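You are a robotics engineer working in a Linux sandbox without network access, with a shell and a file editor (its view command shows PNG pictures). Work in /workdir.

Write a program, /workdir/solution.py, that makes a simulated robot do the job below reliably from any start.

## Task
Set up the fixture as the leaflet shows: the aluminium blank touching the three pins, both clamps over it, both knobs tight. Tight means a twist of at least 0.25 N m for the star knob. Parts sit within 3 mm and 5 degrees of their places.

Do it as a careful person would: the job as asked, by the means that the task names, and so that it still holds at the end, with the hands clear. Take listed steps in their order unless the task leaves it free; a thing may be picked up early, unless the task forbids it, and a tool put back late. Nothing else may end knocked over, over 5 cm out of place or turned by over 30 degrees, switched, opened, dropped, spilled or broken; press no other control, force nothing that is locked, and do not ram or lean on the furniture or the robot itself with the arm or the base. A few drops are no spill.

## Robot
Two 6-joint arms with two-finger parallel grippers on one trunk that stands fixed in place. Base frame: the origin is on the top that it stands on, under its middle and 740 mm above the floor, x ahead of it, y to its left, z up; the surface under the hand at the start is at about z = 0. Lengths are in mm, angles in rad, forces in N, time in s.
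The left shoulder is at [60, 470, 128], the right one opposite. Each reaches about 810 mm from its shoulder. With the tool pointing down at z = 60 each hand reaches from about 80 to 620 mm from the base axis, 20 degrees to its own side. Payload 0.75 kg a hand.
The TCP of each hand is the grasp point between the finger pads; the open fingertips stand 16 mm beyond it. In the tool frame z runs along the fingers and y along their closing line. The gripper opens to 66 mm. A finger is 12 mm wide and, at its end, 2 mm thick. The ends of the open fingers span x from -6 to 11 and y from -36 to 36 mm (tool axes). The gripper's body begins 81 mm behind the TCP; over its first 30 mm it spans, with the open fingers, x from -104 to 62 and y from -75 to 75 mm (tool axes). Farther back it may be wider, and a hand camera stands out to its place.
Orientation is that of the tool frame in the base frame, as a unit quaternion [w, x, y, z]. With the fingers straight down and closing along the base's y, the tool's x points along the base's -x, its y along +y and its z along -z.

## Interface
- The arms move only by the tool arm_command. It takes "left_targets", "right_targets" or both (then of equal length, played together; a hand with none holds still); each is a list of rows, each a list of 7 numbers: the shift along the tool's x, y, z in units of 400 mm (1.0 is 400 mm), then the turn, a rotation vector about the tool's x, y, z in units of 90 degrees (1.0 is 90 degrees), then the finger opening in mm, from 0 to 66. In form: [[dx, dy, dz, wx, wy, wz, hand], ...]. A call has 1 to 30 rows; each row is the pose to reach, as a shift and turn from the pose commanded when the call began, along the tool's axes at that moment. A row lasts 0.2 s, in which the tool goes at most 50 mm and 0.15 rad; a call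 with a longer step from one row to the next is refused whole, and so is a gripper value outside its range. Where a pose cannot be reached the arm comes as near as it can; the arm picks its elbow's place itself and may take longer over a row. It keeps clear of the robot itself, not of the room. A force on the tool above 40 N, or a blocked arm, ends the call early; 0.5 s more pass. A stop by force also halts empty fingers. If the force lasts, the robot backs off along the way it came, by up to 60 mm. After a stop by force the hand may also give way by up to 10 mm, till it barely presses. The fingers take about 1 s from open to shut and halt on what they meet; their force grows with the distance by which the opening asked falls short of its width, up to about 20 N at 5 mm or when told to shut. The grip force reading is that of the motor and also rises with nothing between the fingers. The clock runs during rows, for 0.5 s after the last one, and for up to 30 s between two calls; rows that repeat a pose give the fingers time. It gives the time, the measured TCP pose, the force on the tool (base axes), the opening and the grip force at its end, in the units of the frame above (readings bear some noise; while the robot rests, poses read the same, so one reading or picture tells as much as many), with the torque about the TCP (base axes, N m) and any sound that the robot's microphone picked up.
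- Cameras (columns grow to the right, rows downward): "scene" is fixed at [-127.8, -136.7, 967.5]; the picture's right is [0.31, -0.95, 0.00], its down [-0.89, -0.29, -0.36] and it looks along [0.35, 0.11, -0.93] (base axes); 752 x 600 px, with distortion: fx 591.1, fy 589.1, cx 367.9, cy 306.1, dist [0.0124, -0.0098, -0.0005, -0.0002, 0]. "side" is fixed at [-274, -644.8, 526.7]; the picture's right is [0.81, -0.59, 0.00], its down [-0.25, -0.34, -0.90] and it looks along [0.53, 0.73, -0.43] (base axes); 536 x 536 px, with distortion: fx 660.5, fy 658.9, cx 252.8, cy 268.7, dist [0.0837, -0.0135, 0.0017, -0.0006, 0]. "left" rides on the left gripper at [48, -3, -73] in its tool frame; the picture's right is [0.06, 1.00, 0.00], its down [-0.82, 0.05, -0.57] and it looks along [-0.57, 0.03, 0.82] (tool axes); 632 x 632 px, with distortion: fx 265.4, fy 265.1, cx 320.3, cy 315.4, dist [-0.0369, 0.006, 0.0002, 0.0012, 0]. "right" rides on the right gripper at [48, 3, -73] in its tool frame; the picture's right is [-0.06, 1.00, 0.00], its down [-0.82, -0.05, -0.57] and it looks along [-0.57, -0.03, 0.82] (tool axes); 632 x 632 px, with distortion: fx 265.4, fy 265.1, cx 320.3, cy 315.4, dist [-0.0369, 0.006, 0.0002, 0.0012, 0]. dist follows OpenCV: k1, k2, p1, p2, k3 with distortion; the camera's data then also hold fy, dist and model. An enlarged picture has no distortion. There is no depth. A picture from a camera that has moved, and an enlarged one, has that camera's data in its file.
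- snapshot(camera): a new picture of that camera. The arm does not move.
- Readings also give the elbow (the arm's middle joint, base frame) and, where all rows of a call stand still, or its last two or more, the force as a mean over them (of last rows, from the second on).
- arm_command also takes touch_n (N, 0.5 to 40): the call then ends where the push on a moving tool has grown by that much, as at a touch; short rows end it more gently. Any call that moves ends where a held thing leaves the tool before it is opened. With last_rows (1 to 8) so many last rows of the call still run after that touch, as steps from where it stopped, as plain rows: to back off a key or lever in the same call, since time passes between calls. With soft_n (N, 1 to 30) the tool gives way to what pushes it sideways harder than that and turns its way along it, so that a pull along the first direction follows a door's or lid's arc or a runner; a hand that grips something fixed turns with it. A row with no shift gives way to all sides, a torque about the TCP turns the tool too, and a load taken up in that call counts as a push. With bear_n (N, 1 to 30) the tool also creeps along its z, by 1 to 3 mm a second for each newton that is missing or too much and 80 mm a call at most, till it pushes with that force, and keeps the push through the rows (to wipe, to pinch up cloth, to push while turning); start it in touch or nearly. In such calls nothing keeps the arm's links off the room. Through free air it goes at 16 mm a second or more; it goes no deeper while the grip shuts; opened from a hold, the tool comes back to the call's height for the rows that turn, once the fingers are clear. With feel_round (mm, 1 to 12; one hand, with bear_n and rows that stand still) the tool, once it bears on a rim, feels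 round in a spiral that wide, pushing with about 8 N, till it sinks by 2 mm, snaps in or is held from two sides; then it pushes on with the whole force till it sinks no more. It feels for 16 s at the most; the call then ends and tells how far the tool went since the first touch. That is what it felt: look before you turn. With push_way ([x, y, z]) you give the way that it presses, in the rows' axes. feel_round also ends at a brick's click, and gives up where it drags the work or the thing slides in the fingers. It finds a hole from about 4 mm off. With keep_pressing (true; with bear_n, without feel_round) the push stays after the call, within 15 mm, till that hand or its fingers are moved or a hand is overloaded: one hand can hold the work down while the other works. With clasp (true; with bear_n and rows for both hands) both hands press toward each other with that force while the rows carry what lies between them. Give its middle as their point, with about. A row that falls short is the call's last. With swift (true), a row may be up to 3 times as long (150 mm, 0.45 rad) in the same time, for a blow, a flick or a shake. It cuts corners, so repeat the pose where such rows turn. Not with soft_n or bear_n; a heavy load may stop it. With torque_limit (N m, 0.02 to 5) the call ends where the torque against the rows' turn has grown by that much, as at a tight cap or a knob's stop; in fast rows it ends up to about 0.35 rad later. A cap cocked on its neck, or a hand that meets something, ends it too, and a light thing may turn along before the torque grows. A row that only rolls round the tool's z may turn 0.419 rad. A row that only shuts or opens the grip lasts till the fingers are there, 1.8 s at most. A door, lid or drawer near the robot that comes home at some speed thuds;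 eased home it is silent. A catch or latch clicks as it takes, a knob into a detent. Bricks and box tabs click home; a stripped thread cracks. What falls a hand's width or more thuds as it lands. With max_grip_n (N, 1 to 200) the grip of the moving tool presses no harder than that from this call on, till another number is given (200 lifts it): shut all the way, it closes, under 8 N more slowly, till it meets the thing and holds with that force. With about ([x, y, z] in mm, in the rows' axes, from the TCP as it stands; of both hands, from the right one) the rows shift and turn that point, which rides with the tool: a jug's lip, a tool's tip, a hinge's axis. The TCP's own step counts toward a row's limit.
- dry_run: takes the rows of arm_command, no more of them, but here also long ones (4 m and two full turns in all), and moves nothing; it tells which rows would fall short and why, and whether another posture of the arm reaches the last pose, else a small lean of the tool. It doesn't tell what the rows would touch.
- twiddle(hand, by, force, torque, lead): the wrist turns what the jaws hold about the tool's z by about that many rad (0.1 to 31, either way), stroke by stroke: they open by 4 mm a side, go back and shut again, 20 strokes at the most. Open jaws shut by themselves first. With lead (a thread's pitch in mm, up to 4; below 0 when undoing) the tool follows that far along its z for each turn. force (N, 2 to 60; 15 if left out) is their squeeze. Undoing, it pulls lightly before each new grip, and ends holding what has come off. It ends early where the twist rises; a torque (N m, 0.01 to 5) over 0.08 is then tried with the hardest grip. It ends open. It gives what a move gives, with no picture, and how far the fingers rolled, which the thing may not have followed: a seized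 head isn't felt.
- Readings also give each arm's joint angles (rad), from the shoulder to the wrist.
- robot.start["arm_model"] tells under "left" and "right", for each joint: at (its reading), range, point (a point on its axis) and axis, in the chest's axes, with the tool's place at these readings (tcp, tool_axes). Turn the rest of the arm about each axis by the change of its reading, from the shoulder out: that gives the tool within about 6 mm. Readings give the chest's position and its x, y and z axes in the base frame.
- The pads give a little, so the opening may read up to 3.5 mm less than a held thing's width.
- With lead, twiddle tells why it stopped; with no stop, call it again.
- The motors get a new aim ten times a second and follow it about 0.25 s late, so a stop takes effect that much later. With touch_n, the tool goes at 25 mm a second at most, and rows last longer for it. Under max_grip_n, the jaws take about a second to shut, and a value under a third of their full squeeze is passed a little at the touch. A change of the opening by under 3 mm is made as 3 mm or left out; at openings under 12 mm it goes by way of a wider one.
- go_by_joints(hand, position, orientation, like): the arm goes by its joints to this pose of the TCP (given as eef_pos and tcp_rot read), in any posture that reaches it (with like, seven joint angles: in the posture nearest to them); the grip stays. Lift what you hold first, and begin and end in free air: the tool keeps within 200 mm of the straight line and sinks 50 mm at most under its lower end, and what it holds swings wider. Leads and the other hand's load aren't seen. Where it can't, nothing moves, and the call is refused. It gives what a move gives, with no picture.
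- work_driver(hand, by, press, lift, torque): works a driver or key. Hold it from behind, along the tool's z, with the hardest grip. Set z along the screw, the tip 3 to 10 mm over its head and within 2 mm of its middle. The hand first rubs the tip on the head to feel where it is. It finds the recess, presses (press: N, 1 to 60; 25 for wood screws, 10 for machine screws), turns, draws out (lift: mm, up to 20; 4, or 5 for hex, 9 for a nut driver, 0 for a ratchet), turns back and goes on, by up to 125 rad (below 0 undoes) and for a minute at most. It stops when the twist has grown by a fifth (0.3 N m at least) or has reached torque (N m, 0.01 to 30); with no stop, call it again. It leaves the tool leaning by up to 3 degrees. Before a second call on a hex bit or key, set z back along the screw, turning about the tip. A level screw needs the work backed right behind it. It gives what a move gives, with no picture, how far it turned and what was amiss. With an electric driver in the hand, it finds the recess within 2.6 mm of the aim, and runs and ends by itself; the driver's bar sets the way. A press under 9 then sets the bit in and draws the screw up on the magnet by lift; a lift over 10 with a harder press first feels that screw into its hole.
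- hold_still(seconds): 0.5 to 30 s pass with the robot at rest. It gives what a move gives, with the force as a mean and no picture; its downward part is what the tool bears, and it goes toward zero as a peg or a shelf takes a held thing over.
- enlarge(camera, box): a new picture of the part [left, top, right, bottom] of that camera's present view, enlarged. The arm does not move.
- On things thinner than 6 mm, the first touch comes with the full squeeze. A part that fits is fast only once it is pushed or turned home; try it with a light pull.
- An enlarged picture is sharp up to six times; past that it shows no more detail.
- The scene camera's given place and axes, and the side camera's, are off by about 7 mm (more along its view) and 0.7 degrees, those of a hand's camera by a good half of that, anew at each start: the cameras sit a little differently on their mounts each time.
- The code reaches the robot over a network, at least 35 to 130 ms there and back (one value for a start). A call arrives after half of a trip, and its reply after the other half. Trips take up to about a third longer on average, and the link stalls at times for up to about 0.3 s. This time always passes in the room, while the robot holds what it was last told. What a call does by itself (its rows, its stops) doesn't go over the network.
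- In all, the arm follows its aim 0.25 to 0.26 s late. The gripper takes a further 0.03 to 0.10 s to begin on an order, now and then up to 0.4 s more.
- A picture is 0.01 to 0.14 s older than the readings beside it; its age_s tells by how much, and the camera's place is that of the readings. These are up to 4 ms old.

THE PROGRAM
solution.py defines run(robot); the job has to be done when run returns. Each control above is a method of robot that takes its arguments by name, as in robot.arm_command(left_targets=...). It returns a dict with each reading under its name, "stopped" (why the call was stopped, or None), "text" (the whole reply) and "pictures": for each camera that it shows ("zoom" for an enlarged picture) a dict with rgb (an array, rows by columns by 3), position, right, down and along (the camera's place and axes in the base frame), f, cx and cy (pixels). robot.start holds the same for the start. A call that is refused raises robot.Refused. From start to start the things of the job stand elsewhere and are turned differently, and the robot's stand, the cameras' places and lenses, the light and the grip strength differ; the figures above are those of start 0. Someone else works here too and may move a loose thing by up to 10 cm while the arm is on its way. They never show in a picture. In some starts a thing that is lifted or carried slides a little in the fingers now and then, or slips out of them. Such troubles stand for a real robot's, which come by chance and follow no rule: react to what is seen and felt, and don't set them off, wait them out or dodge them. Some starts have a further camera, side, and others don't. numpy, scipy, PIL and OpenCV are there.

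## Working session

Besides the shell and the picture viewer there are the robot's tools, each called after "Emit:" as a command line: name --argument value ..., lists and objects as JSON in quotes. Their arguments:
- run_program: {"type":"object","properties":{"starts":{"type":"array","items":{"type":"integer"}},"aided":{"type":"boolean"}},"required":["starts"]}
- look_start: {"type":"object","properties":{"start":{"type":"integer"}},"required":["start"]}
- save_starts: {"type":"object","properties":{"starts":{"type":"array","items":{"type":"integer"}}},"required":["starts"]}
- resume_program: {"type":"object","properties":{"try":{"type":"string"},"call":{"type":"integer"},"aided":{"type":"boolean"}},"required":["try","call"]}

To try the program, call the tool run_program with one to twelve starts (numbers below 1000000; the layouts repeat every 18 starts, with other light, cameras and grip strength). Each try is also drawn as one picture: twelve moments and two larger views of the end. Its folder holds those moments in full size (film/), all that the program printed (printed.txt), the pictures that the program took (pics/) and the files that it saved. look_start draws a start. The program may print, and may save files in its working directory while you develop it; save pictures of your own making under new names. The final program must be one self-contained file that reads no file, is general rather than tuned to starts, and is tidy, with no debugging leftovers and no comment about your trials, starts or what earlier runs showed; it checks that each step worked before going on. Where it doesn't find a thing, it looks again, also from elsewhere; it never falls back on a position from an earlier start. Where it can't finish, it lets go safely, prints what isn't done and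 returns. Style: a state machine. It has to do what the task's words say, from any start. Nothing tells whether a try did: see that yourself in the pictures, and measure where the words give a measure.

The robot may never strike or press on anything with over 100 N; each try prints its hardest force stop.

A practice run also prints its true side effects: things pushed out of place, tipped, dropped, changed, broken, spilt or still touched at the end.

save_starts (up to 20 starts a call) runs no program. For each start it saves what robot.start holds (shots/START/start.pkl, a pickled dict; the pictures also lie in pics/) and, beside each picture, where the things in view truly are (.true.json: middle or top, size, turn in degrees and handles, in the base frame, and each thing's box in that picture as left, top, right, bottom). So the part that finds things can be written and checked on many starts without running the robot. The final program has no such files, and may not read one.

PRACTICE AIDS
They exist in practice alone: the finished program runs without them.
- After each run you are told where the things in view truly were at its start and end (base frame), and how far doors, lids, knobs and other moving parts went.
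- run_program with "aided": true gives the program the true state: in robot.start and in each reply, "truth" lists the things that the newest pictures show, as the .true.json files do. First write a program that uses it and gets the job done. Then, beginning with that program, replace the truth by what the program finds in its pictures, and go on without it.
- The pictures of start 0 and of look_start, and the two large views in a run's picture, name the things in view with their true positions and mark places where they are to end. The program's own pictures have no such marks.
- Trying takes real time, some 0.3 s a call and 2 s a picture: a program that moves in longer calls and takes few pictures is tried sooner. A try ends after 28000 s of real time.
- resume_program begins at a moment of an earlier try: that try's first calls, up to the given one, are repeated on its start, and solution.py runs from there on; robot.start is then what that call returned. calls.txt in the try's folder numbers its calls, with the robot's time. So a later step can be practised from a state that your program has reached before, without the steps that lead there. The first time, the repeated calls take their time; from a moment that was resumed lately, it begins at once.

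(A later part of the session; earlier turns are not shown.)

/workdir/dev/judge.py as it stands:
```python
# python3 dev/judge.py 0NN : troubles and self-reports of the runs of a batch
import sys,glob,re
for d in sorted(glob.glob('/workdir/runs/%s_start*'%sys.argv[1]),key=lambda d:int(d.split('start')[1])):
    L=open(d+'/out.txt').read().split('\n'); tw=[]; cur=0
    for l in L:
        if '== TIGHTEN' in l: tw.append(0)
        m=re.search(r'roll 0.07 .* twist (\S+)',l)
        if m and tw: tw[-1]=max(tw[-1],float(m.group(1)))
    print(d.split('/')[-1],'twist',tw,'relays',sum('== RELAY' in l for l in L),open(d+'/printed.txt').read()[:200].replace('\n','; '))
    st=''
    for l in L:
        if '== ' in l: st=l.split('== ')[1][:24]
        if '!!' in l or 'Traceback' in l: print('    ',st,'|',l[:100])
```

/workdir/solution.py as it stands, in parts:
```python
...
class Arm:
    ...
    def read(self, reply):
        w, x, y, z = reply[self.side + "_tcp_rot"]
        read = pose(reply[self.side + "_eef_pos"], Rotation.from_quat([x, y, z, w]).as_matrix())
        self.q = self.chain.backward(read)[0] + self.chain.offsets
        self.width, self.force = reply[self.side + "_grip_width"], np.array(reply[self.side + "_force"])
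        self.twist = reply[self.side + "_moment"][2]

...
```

```bash
cd /workdir; python3 dev/judge.py 038
```

```text
038_start338 twist [0.61, 0.57] relays 0 
     SEAT blank against the p | [223] !! Stopped stopped in row 5 (left hand): the held thing left the tool; the commanded pose is n
     GRASP knob tight on B6 r | [525] !! Trouble the part is not where it was
038_start374 twist [0.69, 0.83] relays 0 
     GRASP clamp on D3 right  | [311] !! Stopped stopped in row 4 (right hand): the held thing left the tool; the commanded pose is 
038_start375 twist [0.61, 0.7] relays 0 
038_start376 twist [0.77, 0.68] relays 1 
     GRASP knob tight on B6 l | [490] !! Trouble the part is not where it was
038_start377 twist [0.78, 0.83] relays 0 
038_start378 twist [0.69, 0.85] relays 0 
038_start379 twist [0.56, 0.67] relays 1 
038_start380 twist [0.57, 0.78] relays 1 
     GRASP knob tight on D3 r | [414] !! Trouble the part is not where it was
038_start381 twist [0.64, 0.72] relays 1 
038_start392 twist [0.69, 0.64] relays 0 
     SEAT clamp on D3 right t | [274] !! Stopped stopped in row 7 (right hand): the held thing left the tool; the commanded pose is 
```

```bash
cd /workdir && cat dev/build.sh && ls src && dev/build.sh && wc solution.py && awk 'length>120' solution.py | wc -l && grep -n -i -E "trace|debug|truth|open\(|pickle|imwrite|savez|start [0-9]" solution.py | head -20; python3 -m pyflakes solution.py 2>&1 | head
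```

```text
#!/bin/bash
cd /workdir; (for f in src/*.py "$@"; do cat $f; echo; echo; done) > solution.py
00_head.py
10_geometry.py
20_things.py
30_view.py
40_arm.py
50_plate.py
52_parts.py
55_rig.py
60_terrain.py
65_plan.py
70_job.py
 1979 12375 99778 solution.py
0
python3.13: No module named pyflakes
```

```bash
cd /workdir && python3 - <<'E'
import ast,re,collections
s=open('solution.py').read()
t=ast.parse(s)
words=collections.Counter(re.findall(r'[A-Za-z_]\w*',s))
defs=[]
for n in ast.walk(t):
    if isinstance(n,(ast.FunctionDef,ast.ClassDef)): defs.append(n.name)
for n in t.body:
    if isinstance(n,ast.Assign):
        for x in n.targets:
            for y in ast.walk(x):
                if isinstance(y,ast.Name): defs.append(y.id)
    if isinstance(n,(ast.Import,ast.ImportFrom)):
        for a in n.names: defs.append((a.asname or a.name).split('.')[0])
print([d for d in defs if words[d]<2])
E
tail -c 600 solution.py; cp solution.py tmp/solution_clean_039.py; md5sum solution.py
```

```text
['locate', 'relay', 'verify', 'tighten', 'recover', 'check', 'give_up']
hree sides, with their poses, or None if not seen."""
        doubts = self.done
        for roll in (0, 1.5, -1.5):
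            middle = np.mean([carry(self.done[step], step.kind.middle) for step in doubts], 0)
            shot = self.look_at(carry(self.rig.plate, middle), 120, roll)
            doubts = {step: seen for step in doubts for seen in [self.sight_seated(shot, step, self.done[step])]
                      if seen is None or not step.sits_well(self.done[step], seen, 0.7)}
            if not doubts:
                break
        return doubts


def run(robot):
    Job(robot).run()


ccd2855e13e8b5bd3cc6c73c7d3418a6  solution.py
```

Emit:
run_program --starts '[400,401,402,403,404,405,406,407,408,409]'

```text
start 400: the program ran to its end; ended at 900 s after 589 calls; force stops 0; side effects: none; picture: runs/039_start400/film.png
truly, at the start (base frame, mm): fixture plate middle [317.0, -2.0, 32.0], turned -19.0 degrees; locating pin middle [148.0, 183.0, 19.0], turned 11.0 degrees; locating pin middle [150.0, -9.0, 19.0], turned -97.0 degrees; locating pin middle [134.0, 108.0, 19.0], turned -15.0 degrees; aluminium blank middle [368.0, 261.0, 10.0], turned -130.0 degrees; strap clamp middle [123.0, -87.0, 7.0], turned -162.0 degrees; strap clamp middle [185.0, -353.0, 7.0], turned 164.0 degrees; star knob middle [302.0, -292.0, 11.0], turned 158.0 degrees; star knob middle [394.0, -162.0, 11.0], turned -80.0 degrees; clamp rest middle [275.0, -195.0, 14.0], turned -90.0 degrees; pin rack middle [248.0, 210.0, 9.0], turned -90.0 degrees; fixture leaflet middle [571.0, -7.0, 133.0], turned -87.0 degrees; brass thumb nut middle [328.0, 430.0, 8.0], turned -90.0 degrees; flanged bush middle [248.0, 430.0, 11.0], turned -90.0 degrees
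truly, at the end (base frame, mm): fixture plate middle [317.0, -2.0, 32.0], turned -19.0 degrees; locating pin middle [251.0, 36.0, 22.0], turned -75.0 degrees; locating pin middle [289.0, 55.0, 22.0], turned -142.0 degrees; locating pin middle [346.0, 36.0, 22.0], turned 128.0 degrees; aluminium blank middle [308.0, 13.0, 26.0], turned -19.0 degrees; strap clamp middle [382.0, -9.0, 32.0], turned 71.0 degrees; strap clamp middle [292.0, -30.0, 32.0], turned -19.0 degrees; star knob middle [393.0, -12.0, 59.0], turned 95.0 degrees; star knob middle [288.0, -40.0, 59.0], turned -27.0 degrees; steel roller middle [268.0, 511.0, 20.0], turned -90.0 degrees; steel roller middle [228.0, 511.0, 20.0], turned -90.0 degrees; flanged bush middle [248.0, 430.0, 11.0], turned -90.0 degrees; brass thumb nut middle [338.0, 495.0, 8.0], turned -90.0 degrees; brass thumb nut middle [328.0, 430.0, 8.0], turned -90.0 degrees; roller board middle [248.0, 565.0, 8.0], turned -90.0 degrees; pin rack middle [248.0, 210.0, 9.0], turned -90.0 degrees

start 401: the program ran to its end; ended at 884 s after 568 calls; force stops 0; side effects: none; picture: runs/039_start401/film.png
truly, at the start (base frame, mm): fixture plate middle [223.0, -57.0, 32.0], turned -43.0 degrees; locating pin middle [250.0, 237.0, 19.0], turned -115.0 degrees; locating pin middle [259.0, 142.0, 19.0], turned 137.0 degrees; locating pin middle [279.0, 200.0, 19.0], turned 8.0 degrees; aluminium blank middle [365.0, 181.0, 10.0], turned -168.0 degrees; strap clamp middle [371.0, -401.0, 7.0], turned -2.0 degrees; strap clamp middle [149.0, -274.0, 11.0], turned -113.0 degrees; star knob middle [404.0, -187.0, 11.0], turned 103.0 degrees; star knob middle [357.0, -274.0, 11.0], turned 17.0 degrees;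 fixture leaflet middle [573.0, -18.0, 133.0], turned -93.0 degrees; pin rack middle [198.0, 160.0, 9.0], turned -90.0 degrees; clamp rest middle [225.0, -245.0, 14.0], turned -90.0 degrees; brass thumb nut middle [278.0, 380.0, 8.0], turned -90.0 degrees; flanged bush middle [198.0, 380.0, 11.0], turned -90.0 degrees
truly, at the end (base frame, mm): fixture plate middle [223.0, -57.0, 32.0], turned -43.0 degrees; locating pin middle [178.0, 5.0, 22.0], turned 58.0 degrees; locating pin middle [221.0, 7.0, 22.0], turned -166.0 degrees; locating pin middle [265.0, -34.0, 22.0], turned 59.0 degrees; aluminium blank middle [221.0, -39.0, 26.0], turned -43.0 degrees; strap clamp middle [189.0, -71.0, 32.0], turned -43.0 degrees; strap clamp middle [280.0, -88.0, 32.0], turned 48.0 degrees; star knob middle [288.0, -97.0, 59.0], turned -146.0 degrees; star knob middle [182.0, -80.0, 59.0], turned 94.0 degrees; steel roller middle [218.0, 461.0, 20.0], turned -90.0 degrees; brass thumb nut middle [288.0, 445.0, 8.0], turned -90.0 degrees; steel roller middle [178.0, 461.0, 20.0], turned -90.0 degrees; brass thumb nut middle [278.0, 380.0, 8.0], turned -90.0 degrees; steel roller middle [178.0, 533.0, 20.0], turned -90.0 degrees; roller board middle [198.0, 515.0, 8.0], turned -90.0 degrees; flanged bush middle [198.0, 380.0, 11.0], turned -90.0 degrees

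start 402: the program ran to its end; ended at 882 s after 583 calls; force stops 0; side effects: none; picture: runs/039_start402/film.png
truly, at the start (base frame, mm): fixture plate middle [288.0, 50.0, 32.0], turned -90.0 degrees; locating pin middle [306.0, 363.0, 19.0], turned -41.0 degrees; locating pin middle [127.0, 125.0, 19.0], turned 119.0 degrees; locating pin middle [134.0, -57.0, 19.0], turned 60.0 degrees; aluminium blank middle [468.0, 321.0, 10.0], turned -8.0 degrees; strap clamp middle [415.0, 10.0, 7.0], turned 123.0 degrees; strap clamp middle [418.0, -195.0, 7.0], turned -3.0 degrees; star knob middle [334.0, 198.0, 11.0], turned 177.0 degrees; star knob middle [423.0, -106.0, 11.0], turned 5.0 degrees; clamp rest middle [275.0, -145.0, 14.0], turned -90.0 degrees; pin rack middle [248.0, 260.0, 9.0], turned -90.0 degrees; brass thumb nut middle [328.0, 480.0, 8.0], turned -90.0 degrees; fixture leaflet middle [598.0, 20.0, 133.0], turned -90.0 degrees; flanged bush middle [248.0, 480.0, 11.0], turned -90.0 degrees; brass thumb nut middle [338.0, 545.0, 8.0], turned -90.0 degrees; steel roller middle [268.0, 561.0, 20.0], turned -90.0 degrees
truly, at the end (base frame, mm): fixture plate middle [288.0, 50.0, 32.0], turned -90.0 degrees; locating pin middle [333.0, 35.0, 22.0], turned -53.0 degrees; locating pin middle [303.0, 125.0, 22.0], turned -159.0 degrees; locating pin middle [333.0, 95.0, 22.0], turned -138.0 degrees; aluminium blank middle [299.0, 63.0, 26.0], turned 90.0 degrees; strap clamp middle [255.0, 65.0, 32.0], turned -91.0 degrees; strap clamp middle [303.0, -13.0, 32.0], turned 0.0 degrees; star knob middle [303.0, -25.0, 59.0], turned 94.0 degrees; star knob middle [243.0, 65.0, 59.0], turned 8.0 degrees; flanged bush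 middle [248.0, 480.0, 11.0], turned -90.0 degrees; brass thumb nut middle [328.0, 480.0, 8.0], turned -90.0 degrees; steel roller middle [268.0, 561.0, 20.0], turned -90.0 degrees; steel roller middle [228.0, 561.0, 20.0], turned -90.0 degrees; brass thumb nut middle [338.0, 545.0, 8.0], turned -90.0 degrees; steel roller middle [268.0, 597.0, 20.0], turned -90.0 degrees; steel roller middle [228.0, 597.0, 20.0], turned -90.0 degrees

start 403: the program ran to its end; ended at 1271 s after 777 calls; force stops 0; side effects: none; picture: runs/039_start403/film.png
truly, at the start (base frame, mm): fixture plate middle [363.0, 76.0, 32.0], turned 170.0 degrees; locating pin middle [190.0, 314.0, 19.0], turned -108.0 degrees; locating pin middle [433.0, 224.0, 19.0], turned -82.0 degrees; locating pin middle [421.0, 274.0, 19.0], turned 108.0 degrees; aluminium blank middle [338.0, 290.0, 10.0], turned -63.0 degrees; strap clamp middle [135.0, 129.0, 7.0], turned 174.0 degrees; strap clamp middle [346.0, -177.0, 12.0], turned -89.0 degrees; star knob middle [323.0, -211.0, 11.0], turned -179.0 degrees; star knob middle [369.0, -268.0, 11.0], turned -158.0 degrees; clamp rest middle [362.0, -109.0, 14.0], turned -75.0 degrees; pin rack middle [248.0, 260.0, 9.0], turned -90.0 degrees; fixture leaflet middle [623.0, -2.0, 133.0], turned -92.0 degrees; brass thumb nut middle [328.0, 480.0, 8.0], turned -90.0 degrees; flanged bush middle [248.0, 480.0, 11.0], turned -90.0 degrees
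truly, at the end (base frame, mm): fixture plate middle [363.0, 76.0, 32.0], turned 170.0 degrees; locating pin middle [434.0, 48.0, 22.0], turned -112.0 degrees; locating pin middle [399.0, 23.0, 22.0], turned -89.0 degrees; locating pin middle [340.0, 34.0, 22.0], turned 2.0 degrees; aluminium blank middle [374.0, 62.0, 26.0], turned -11.0 degrees; strap clamp middle [384.0, 107.0, 32.0], turned 170.0 degrees; strap clamp middle [297.0, 72.0, 32.0], turned -101.0 degrees; star knob middle [386.0, 117.0, 59.0], turned -164.0 degrees; star knob middle [287.0, 75.0, 59.0], turned 171.0 degrees; flanged bush middle [248.0, 480.0, 11.0], turned -90.0 degrees; brass thumb nut middle [328.0, 480.0, 8.0], turned -90.0 degrees; steel roller middle [268.0, 561.0, 20.0], turned -90.0 degrees; brass thumb nut middle [338.0, 545.0, 8.0], turned -90.0 degrees; steel roller middle [268.0, 633.0, 20.0], turned -90.0 degrees; roller board middle [248.0, 615.0, 8.0], turned -90.0 degrees; steel roller middle [268.0, 669.0, 20.0], turned -90.0 degrees

start 404: the program ran to its end; ended at 925 s after 607 calls; force stops 0; side effects: none; picture: runs/039_start404/film.png
truly, at the start (base frame, mm): fixture plate middle [270.0, -11.0, 32.0], turned 175.0 degrees; locating pin middle [206.0, 341.0, 19.0], turned 174.0 degrees; locating pin middle [151.0, 254.0, 19.0], turned -67.0 degrees; locating pin middle [471.0, -29.0, 19.0], turned -86.0 degrees; aluminium blank middle [348.0, 218.0, 10.0], turned -55.0 degrees; strap clamp middle [513.0, -264.0, 7.0], turned -54.0 degrees; strap clamp middle [399.0, -211.0, 7.0], turned -21.0 degrees; star knob middle [343.0, -374.0, 11.0], turned 0.0 degrees; star knob middle [125.0, -139.0, 11.0], turned 93.0 degrees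; pin rack middle [248.0, 210.0, 9.0], turned -90.0 degrees; clamp rest middle [275.0, -195.0, 14.0], turned -90.0 degrees; flanged bush middle [248.0, 430.0, 11.0], turned -90.0 degrees; brass thumb nut middle [328.0, 430.0, 8.0], turned -90.0 degrees; fixture leaflet middle [600.0, 89.0, 133.0], turned -88.0 degrees; brass thumb nut middle [338.0, 495.0, 8.0], turned -90.0 degrees; steel roller middle [268.0, 511.0, 20.0], turned -90.0 degrees
truly, at the end (base frame, mm): fixture plate middle [270.0, -11.0, 32.0], turned 175.0 degrees; locating pin middle [344.0, -32.0, 22.0], turned -61.0 degrees; locating pin middle [251.0, -55.0, 22.0], turned -151.0 degrees; locating pin middle [311.0, -60.0, 22.0], turned -151.0 degrees; aluminium blank middle [282.0, -24.0, 26.0], turned -5.0 degrees; strap clamp middle [205.0, -21.0, 32.0], turned -95.0 degrees; strap clamp middle [289.0, 22.0, 32.0], turned 175.0 degrees; star knob middle [289.0, 33.0, 59.0], turned -75.0 degrees; star knob middle [194.0, -20.0, 59.0], turned 157.0 degrees; steel roller middle [268.0, 511.0, 20.0], turned -90.0 degrees; steel roller middle [228.0, 511.0, 20.0], turned -90.0 degrees; steel roller middle [268.0, 547.0, 20.0], turned -90.0 degrees; flanged bush middle [248.0, 430.0, 11.0], turned -90.0 degrees; steel roller middle [228.0, 547.0, 20.0], turned -90.0 degrees; brass thumb nut middle [338.0, 495.0, 8.0], turned -90.0 degrees; brass thumb nut middle [328.0, 430.0, 8.0], turned -90.0 degrees

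start 405: the program ran to its end; ended at 999 s after 620 calls; force stops 0; side effects: none; picture: runs/039_start405/film.png
truly, at the start (base frame, mm): fixture plate middle [193.0, 29.0, 32.0], turned 12.0 degrees; locating pin middle [146.0, 157.0, 19.0], turned -146.0 degrees; locating pin middle [202.0, 347.0, 19.0], turned 149.0 degrees; locating pin middle [344.0, -89.0, 19.0], turned 160.0 degrees; aluminium blank middle [355.0, 206.0, 10.0], turned 93.0 degrees; strap clamp middle [391.0, -289.0, 7.0], turned 4.0 degrees; strap clamp middle [268.0, -315.0, 7.0], turned -130.0 degrees; star knob middle [139.0, -224.0, 11.0], turned 111.0 degrees; star knob middle [307.0, -213.0, 11.0], turned -174.0 degrees; pin rack middle [198.0, 210.0, 9.0], turned -90.0 degrees; fixture leaflet middle [561.0, 90.0, 133.0], turned -94.0 degrees; brass thumb nut middle [278.0, 430.0, 8.0], turned -90.0 degrees; flanged bush middle [198.0, 430.0, 11.0], turned -90.0 degrees; clamp rest middle [225.0, -195.0, 14.0], turned -90.0 degrees; brass thumb nut middle [288.0, 495.0, 8.0], turned -90.0 degrees; steel roller middle [218.0, 511.0, 20.0], turned -90.0 degrees
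truly, at the end (base frame, mm): fixture plate middle [193.0, 29.0, 32.0], turned 12.0 degrees; locating pin middle [116.0, 28.0, 22.0], turned 50.0 degrees; locating pin middle [198.0, 76.0, 22.0], turned -157.0 degrees; locating pin middle [140.0, 64.0, 22.0], turned -112.0 degrees; aluminium blank middle [178.0, 38.0, 26.0], turned -168.0 degrees; strap clamp middle [252.0, 56.0, 32.0], turned 102.0 degrees; strap clamp middle [185.0, -7.0, 32.0], turned 12.0 degrees; star knob middle [263.0, 59.0, 59.0], turned 89.0 degrees; star knob middle [188.0, -18.0, 59.0], turned 123.0 degrees; steel roller middle [218.0, 511.0, 20.0], turned -90.0 degrees; brass thumb nut middle [288.0, 495.0, 8.0], turned -90.0 degrees; brass thumb nut middle [278.0, 430.0, 8.0], turned -90.0 degrees; steel roller middle [218.0, 547.0, 20.0], turned -90.0 degrees; steel roller middle [178.0, 511.0, 20.0], turned -90.0 degrees; flanged bush middle [198.0, 430.0, 11.0], turned -90.0 degrees; brass thumb nut middle [288.0, 560.0, 8.0], turned -90.0 degrees

start 406: the program ran to its end; ended at 955 s after 624 calls; force stops 0; side effects: none; picture: runs/039_start406/film.png
truly, at the start (base frame, mm): fixture plate middle [351.0, -47.0, 32.0], turned 109.0 degrees; locating pin middle [213.0, -75.0, 19.0], turned 23.0 degrees; locating pin middle [183.0, 20.0, 19.0], turned 68.0 degrees; locating pin middle [329.0, 205.0, 19.0], turned 4.0 degrees; aluminium blank middle [404.0, 212.0, 10.0], turned 101.0 degrees; strap clamp middle [147.0, -237.0, 7.0], turned 117.0 degrees; strap clamp middle [427.0, -238.0, 7.0], turned 177.0 degrees; star knob middle [181.0, -327.0, 11.0], turned 52.0 degrees; star knob middle [147.0, -114.0, 11.0], turned -84.0 degrees;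 clamp rest middle [275.0, -245.0, 14.0], turned -90.0 degrees; pin rack middle [248.0, 160.0, 9.0], turned -90.0 degrees; fixture leaflet middle [583.0, -147.0, 133.0], turned -90.0 degrees; brass thumb nut middle [328.0, 380.0, 8.0], turned -90.0 degrees; flanged bush middle [248.0, 380.0, 11.0], turned -90.0 degrees; brass thumb nut middle [338.0, 445.0, 8.0], turned -90.0 degrees; steel roller middle [268.0, 461.0, 20.0], turned -90.0 degrees
truly, at the end (base frame, mm): fixture plate middle [351.0, -47.0, 32.0], turned 109.0 degrees; locating pin middle [323.0, -104.0, 22.0], turned -85.0 degrees; locating pin middle [303.0, -47.0, 22.0], turned 115.0 degrees; locating pin middle [361.0, -123.0, 22.0], turned -176.0 degrees; aluminium blank middle [345.0, -63.0, 26.0], turned 109.0 degrees; strap clamp middle [316.0, 9.0, 32.0], turned -162.0 degrees; strap clamp middle [388.0, -50.0, 32.0], turned 109.0 degrees; star knob middle [398.0, -47.0, 59.0], turned -85.0 degrees; star knob middle [313.0, 19.0, 59.0], turned -118.0 degrees; steel roller middle [268.0, 461.0, 20.0], turned -90.0 degrees; steel roller middle [268.0, 497.0, 20.0], turned -90.0 degrees; steel roller middle [228.0, 461.0, 20.0], turned -90.0 degrees; steel roller middle [228.0, 497.0, 20.0], turned -90.0 degrees; steel roller middle [268.0, 533.0, 20.0], turned -90.0 degrees; steel roller middle [228.0, 533.0, 20.0], turned -90.0 degrees; steel roller middle [268.0, 569.0, 20.0], turned -90.0 degrees

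start 407: the program ran to its end; ended at 877 s after 579 calls; force stops 0; side effects: none; picture: runs/039_start407/film.png
truly, at the start (base frame, mm): fixture plate middle [288.0, 50.0, 32.0], turned -90.0 degrees; locating pin middle [378.0, 221.0, 19.0], turned 102.0 degrees; locating pin middle [320.0, 190.0, 19.0], turned -100.0 degrees; locating pin middle [161.0, 93.0, 19.0], turned -1.0 degrees; aluminium blank middle [416.0, 343.0, 10.0], turned -131.0 degrees; strap clamp middle [445.0, 66.0, 7.0], turned -178.0 degrees; strap clamp middle [297.0, -346.0, 7.0], turned -146.0 degrees; star knob middle [382.0, -188.0, 11.0], turned -15.0 degrees; star knob middle [449.0, -12.0, 11.0], turned -42.0 degrees; clamp rest middle [275.0, -145.0, 14.0], turned -90.0 degrees; pin rack middle [248.0, 260.0, 9.0], turned -90.0 degrees; fixture leaflet middle [628.0, 25.0, 133.0], turned -90.0 degrees; brass thumb nut middle [328.0, 480.0, 8.0], turned -90.0 degrees; flanged bush middle [248.0, 480.0, 11.0], turned -90.0 degrees; brass thumb nut middle [338.0, 545.0, 8.0], turned -90.0 degrees; steel roller middle [268.0, 561.0, 20.0], turned -90.0 degrees
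truly, at the end (base frame, mm): fixture plate middle [288.0, 50.0, 32.0], turned -90.0 degrees; locating pin middle [333.0, 95.0, 22.0], turned -153.0 degrees; locating pin middle [333.0, 35.0, 22.0], turned -24.0 degrees; locating pin middle [303.0, 125.0, 22.0], turned 79.0 degrees; aluminium blank middle [299.0, 64.0, 26.0], turned -90.0 degrees; strap clamp middle [254.0, 64.0, 32.0], turned -90.0 degrees; strap clamp middle [304.0, -13.0, 32.0], turned 0.0 degrees; star knob middle [303.0, -25.0, 59.0], turned -132.0 degrees; star knob middle [243.0, 65.0, 59.0], turned -41.0 degrees; flanged bush middle [248.0, 480.0, 11.0], turned -90.0 degrees; steel roller middle [268.0, 561.0, 20.0], turned -90.0 degrees; brass thumb nut middle [328.0, 480.0, 8.0], turned -90.0 degrees; brass thumb nut middle [338.0, 610.0, 8.0], turned -90.0 degrees; roller board middle [248.0, 615.0, 8.0], turned -90.0 degrees; pin rack middle [248.0, 260.0, 9.0], turned -90.0 degrees; clamp rest middle [275.0, -145.0, 14.0], turned -90.0 degrees

start 408: the program ran to its end; ended at 929 s after 580 calls; force stops 0; side effects: none; picture: runs/039_start408/film.png
truly, at the start (base frame, mm): fixture plate middle [269.0, -33.0, 32.0], turned 89.0 degrees; locating pin middle [123.0, -120.0, 19.0], turned 107.0 degrees; locating pin middle [428.0, 155.0, 19.0], turned -131.0 degrees; locating pin middle [435.0, -185.0, 19.0], turned -8.0 degrees; aluminium blank middle [351.0, 246.0, 10.0], turned -103.0 degrees; strap clamp middle [250.0, -365.0, 7.0], turned -64.0 degrees; strap clamp middle [390.0, -363.0, 7.0], turned -169.0 degrees; star knob middle [177.0, -251.0, 11.0], turned -176.0 degrees; star knob middle [406.0, -98.0, 11.0], turned 122.0 degrees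; pin rack middle [248.0, 160.0, 9.0], turned -90.0 degrees; clamp rest middle [275.0, -245.0, 14.0], turned -90.0 degrees; fixture leaflet middle [600.0, -80.0, 133.0], turned -94.0 degrees; brass thumb nut middle [328.0, 380.0, 8.0], turned -90.0 degrees; flanged bush middle [248.0, 380.0, 11.0], turned -90.0 degrees; brass thumb nut middle [338.0, 445.0, 8.0], turned -90.0 degrees
truly, at the end (base frame, mm): fixture plate middle [269.0, -33.0, 32.0], turned 89.0 degrees; locating pin middle [253.0, -108.0, 22.0], turned 32.0 degrees; locating pin middle [223.0, -77.0, 22.0], turned 77.0 degrees; locating pin middle [224.0, -17.0, 22.0], turned 55.0 degrees; aluminium blank middle [257.0, -46.0, 26.0], turned -91.0 degrees; strap clamp middle [254.0, 31.0, 32.0], turned 179.0 degrees; strap clamp middle [303.0, -48.0, 32.0], turned 89.0 degrees; star knob middle [314.0, -49.0, 59.0], turned -8.0 degrees; star knob middle [255.0, 42.0, 59.0], turned 54.0 degrees; roller board middle [248.0, 515.0, 8.0], turned -90.0 degrees; flanged bush middle [248.0, 380.0, 11.0], turned -90.0 degrees; brass thumb nut middle [328.0, 380.0, 8.0], turned -90.0 degrees; clamp rest middle [275.0, -245.0, 14.0], turned -90.0 degrees; pin rack middle [248.0, 160.0, 9.0], turned -90.0 degrees

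start 409: the program ran to its end; ended at 923 s after 606 calls; force stops 0; side effects: none; picture: runs/039_start409/film.png
truly, at the start (base frame, mm): fixture plate middle [288.0, -50.0, 32.0], turned -90.0 degrees; locating pin middle [164.0, 212.0, 19.0], turned 82.0 degrees; locating pin middle [422.0, 203.0, 19.0], turned -138.0 degrees; locating pin middle [403.0, 137.0, 19.0], turned 79.0 degrees; aluminium blank middle [318.0, 149.0, 10.0], turned -93.0 degrees; strap clamp middle [141.0, -80.0, 7.0], turned -161.0 degrees; strap clamp middle [450.0, -60.0, 7.0], turned -167.0 degrees; star knob middle [420.0, -367.0, 11.0], turned -49.0 degrees; star knob middle [372.0, -284.0, 11.0], turned -113.0 degrees; clamp rest middle [275.0, -245.0, 14.0], turned -90.0 degrees; pin rack middle [248.0, 160.0, 9.0], turned -90.0 degrees; fixture leaflet middle [605.0, -60.0, 133.0], turned -97.0 degrees; brass thumb nut middle [328.0, 380.0, 8.0], turned -90.0 degrees; flanged bush middle [248.0, 380.0, 11.0], turned -90.0 degrees; brass thumb nut middle [338.0, 445.0, 8.0], turned -90.0 degrees; steel roller middle [268.0, 461.0, 20.0], turned -90.0 degrees
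truly, at the end (base frame, mm): fixture plate middle [288.0, -50.0, 32.0], turned -90.0 degrees; locating pin middle [333.0, -5.0, 22.0], turned -169.0 degrees; locating pin middle [333.0, -65.0, 22.0], turned -124.0 degrees; locating pin middle [303.0, 25.0, 22.0], turned -169.0 degrees; aluminium blank middle [300.0, -36.0, 26.0], turned -90.0 degrees; strap clamp middle [304.0, -115.0, 32.0], turned -1.0 degrees; strap clamp middle [254.0, -34.0, 32.0], turned -90.0 degrees; star knob middle [243.0, -35.0, 59.0], turned 34.0 degrees; star knob middle [303.0, -125.0, 59.0], turned -158.0 degrees; steel roller middle [268.0, 461.0, 20.0], turned -90.0 degrees; steel roller middle [268.0, 497.0, 20.0], turned -90.0 degrees; steel roller middle [228.0, 461.0, 20.0], turned -90.0 degrees; steel roller middle [228.0, 497.0, 20.0], turned -90.0 degrees; steel roller middle [268.0, 533.0, 20.0], turned -90.0 degrees; steel roller middle [228.0, 533.0, 20.0], turned -90.0 degrees; steel roller middle [268.0, 569.0, 20.0], turned -90.0 degrees
```

```bash
cd /workdir; for d in runs/039_start*; do echo "== $d"; cat $d/printed.txt | head -10; echo "left the tool: $(grep -c 'left the tool' $d/calls.txt)"; done; ls runs/039_start400; tail -30 runs/039_start403/calls.txt | cut -c1-260
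```

```text
== runs/039_start400
left the tool: 0
== runs/039_start401
left the tool: 0
== runs/039_start402
left the tool: 0
== runs/039_start403
left the tool: 0
== runs/039_start404
left the tool: 0
== runs/039_start405
left the tool: 0
== runs/039_start406
left the tool: 0
== runs/039_start407
left the tool: 0
== runs/039_start408
left the tool: 0
== runs/039_start409
left the tool: 0
calls.txt
film
film.png
pics
printed.txt
solution.py
748 1220.9 s arm_command
749 1224.5 s arm_command
750 1226.1 s arm_command
751 1229.8 s arm_command
752 1229.9 s snapshot
753 1232.0 s arm_command
754 1233.3 s arm_command
755 1234.5 s arm_command
756 1236.1 s arm_command
757 1239.7 s arm_command
758 1241.4 s arm_command
759 1245.0 s arm_command
760 1245.1 s snapshot
761 1247.2 s arm_command
762 1248.9 s arm_command
763 1251.2 s arm_command
764 1252.8 s arm_command
765 1252.9 s snapshot
766 1254.3 s arm_command
767 1255.5 s arm_command
768 1257.1 s arm_command
769 1258.2 s arm_command
770 1259.2 s arm_command
771 1260.6 s arm_command
772 1262.4 s arm_command
773 1262.5 s snapshot
774 1263.1 s dry_run
775 1265.1 s arm_command
776 1265.2 s snapshot
777 1271.1 s arm_command
```

```bash
cd /workdir && cat > tmp/chk039.py <<'E'
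import numpy as np
D={
400:((317,-2,-19),[(251,36),(289,55),(346,36)],(308,13,-19),[(382,-9,71),(292,-30,-19)],[(393,-12),(288,-40)]),
401:((223,-57,-43),[(178,5),(221,7),(265,-34)],(221,-39,-43),[(189,-71,-43),(280,-88,48)],[(288,-97),(182,-80)]),
402:((288,50,-90),[(333,35),(303,125),(333,95)],(299,63,90),[(255,65,-91),(303,-13,0)],[(303,-25),(243,65)]),
403:((363,76,170),[(434,48),(399,23),(340,34)],(374,62,-11),[(384,107,170),(297,72,-101)],[(386,117),(287,75)]),
404:((270,-11,175),[(344,-32),(251,-55),(311,-60)],(282,-24,-5),[(205,-21,-95),(289,22,175)],[(289,33),(194,-20)]),
405:((193,29,12),[(116,28),(198,76),(140,64)],(178,38,-168),[(252,56,102),(185,-7,12)],[(263,59),(188,-18)]),
406:((351,-47,109),[(323,-104),(303,-47),(361,-123)],(345,-63,109),[(316,9,-162),(388,-50,109)],[(398,-47),(313,19)]),
407:((288,50,-90),[(333,95),(333,35),(303,125)],(299,64,-90),[(254,64,-90),(304,-13,0)],[(303,-25),(243,65)]),
408:((269,-33,89),[(253,-108),(223,-77),(224,-17)],(257,-46,-91),[(254,31,179),(303,-48,89)],[(314,-49),(255,42)]),
409:((288,-50,-90),[(333,-5),(333,-65),(303,25)],(300,-36,-90),[(304,-115,-1),(254,-34,-90)],[(243,-35),(303,-125)]),
}
for k,(p,pins,b,cl,kn) in D.items():
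    a=np.radians(p[2]);R=np.array([[np.cos(a),np.sin(a)],[-np.sin(a),np.cos(a)]])
    f=lambda q:tuple(np.round(R@(np.array(q[:2])-p[:2])).astype(int).tolist())
    w=lambda x,m:(x+m/2)%m-m/2
    print(k,sorted(map(f,pins)),f(b),w(b[2]-p[2],180),sorted((f(c),w(c[2]-p[2],360)) for c in cl),sorted(map(f,kn)))
E
python3 tmp/chk039.py
```

```text
400 [(-75, 14), (-45, 45), (15, 45)] (-13, 11) 0.0 [((-15, -35), 0.0), ((64, 15), 90.0)] [(-15, -45), (75, 15)]
401 [(-75, 15), (-45, 45), (15, 45)] (-14, 12) 0.0 [((-15, -33), 0.0), ((63, 16), 91.0)] [(-14, -45), (75, 15)]
402 [(-75, 15), (-45, 45), (15, 45)] (-13, 11) 0.0 [((-15, -33), -1.0), ((63, 15), 90.0)] [(-15, -45), (75, 15)]
403 [(-75, 15), (-45, 46), (15, 45)] (-13, 12) -1.0 [((-15, -34), 0.0), ((64, 15), 89.0)] [(-16, -44), (75, 14)]
404 [(-76, 14), (-45, 45), (15, 45)] (-13, 12) 0.0 [((-16, -35), 0.0), ((64, 16), 90.0)] [(-15, -45), (75, 16)]
405 [(-76, 15), (-45, 45), (15, 45)] (-13, 12) 0.0 [((-15, -34), 0.0), ((63, 14), 90.0)] [(-15, -45), (75, 15)]
406 [(-75, 15), (-45, 45), (16, 45)] (-13, 11) 0.0 [((-15, -34), 0.0), ((64, 15), 89.0)] [(-15, -44), (75, 14)]
407 [(-75, 15), (-45, 45), (15, 45)] (-14, 11) 0.0 [((-14, -34), 0.0), ((63, 16), 90.0)] [(-15, -45), (75, 15)]
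408 [(-75, 15), (-45, 45), (15, 45)] (-13, 12) 0.0 [((-14, -34), 0.0), ((64, 16), 90.0)] [(-15, -45), (75, 15)]
409 [(-75, 15), (-45, 45), (15, 45)] (-14, 12) 0.0 [((-16, -34), 0.0), ((65, 16), 89.0)] [(-15, -45), (75, 15)]
```

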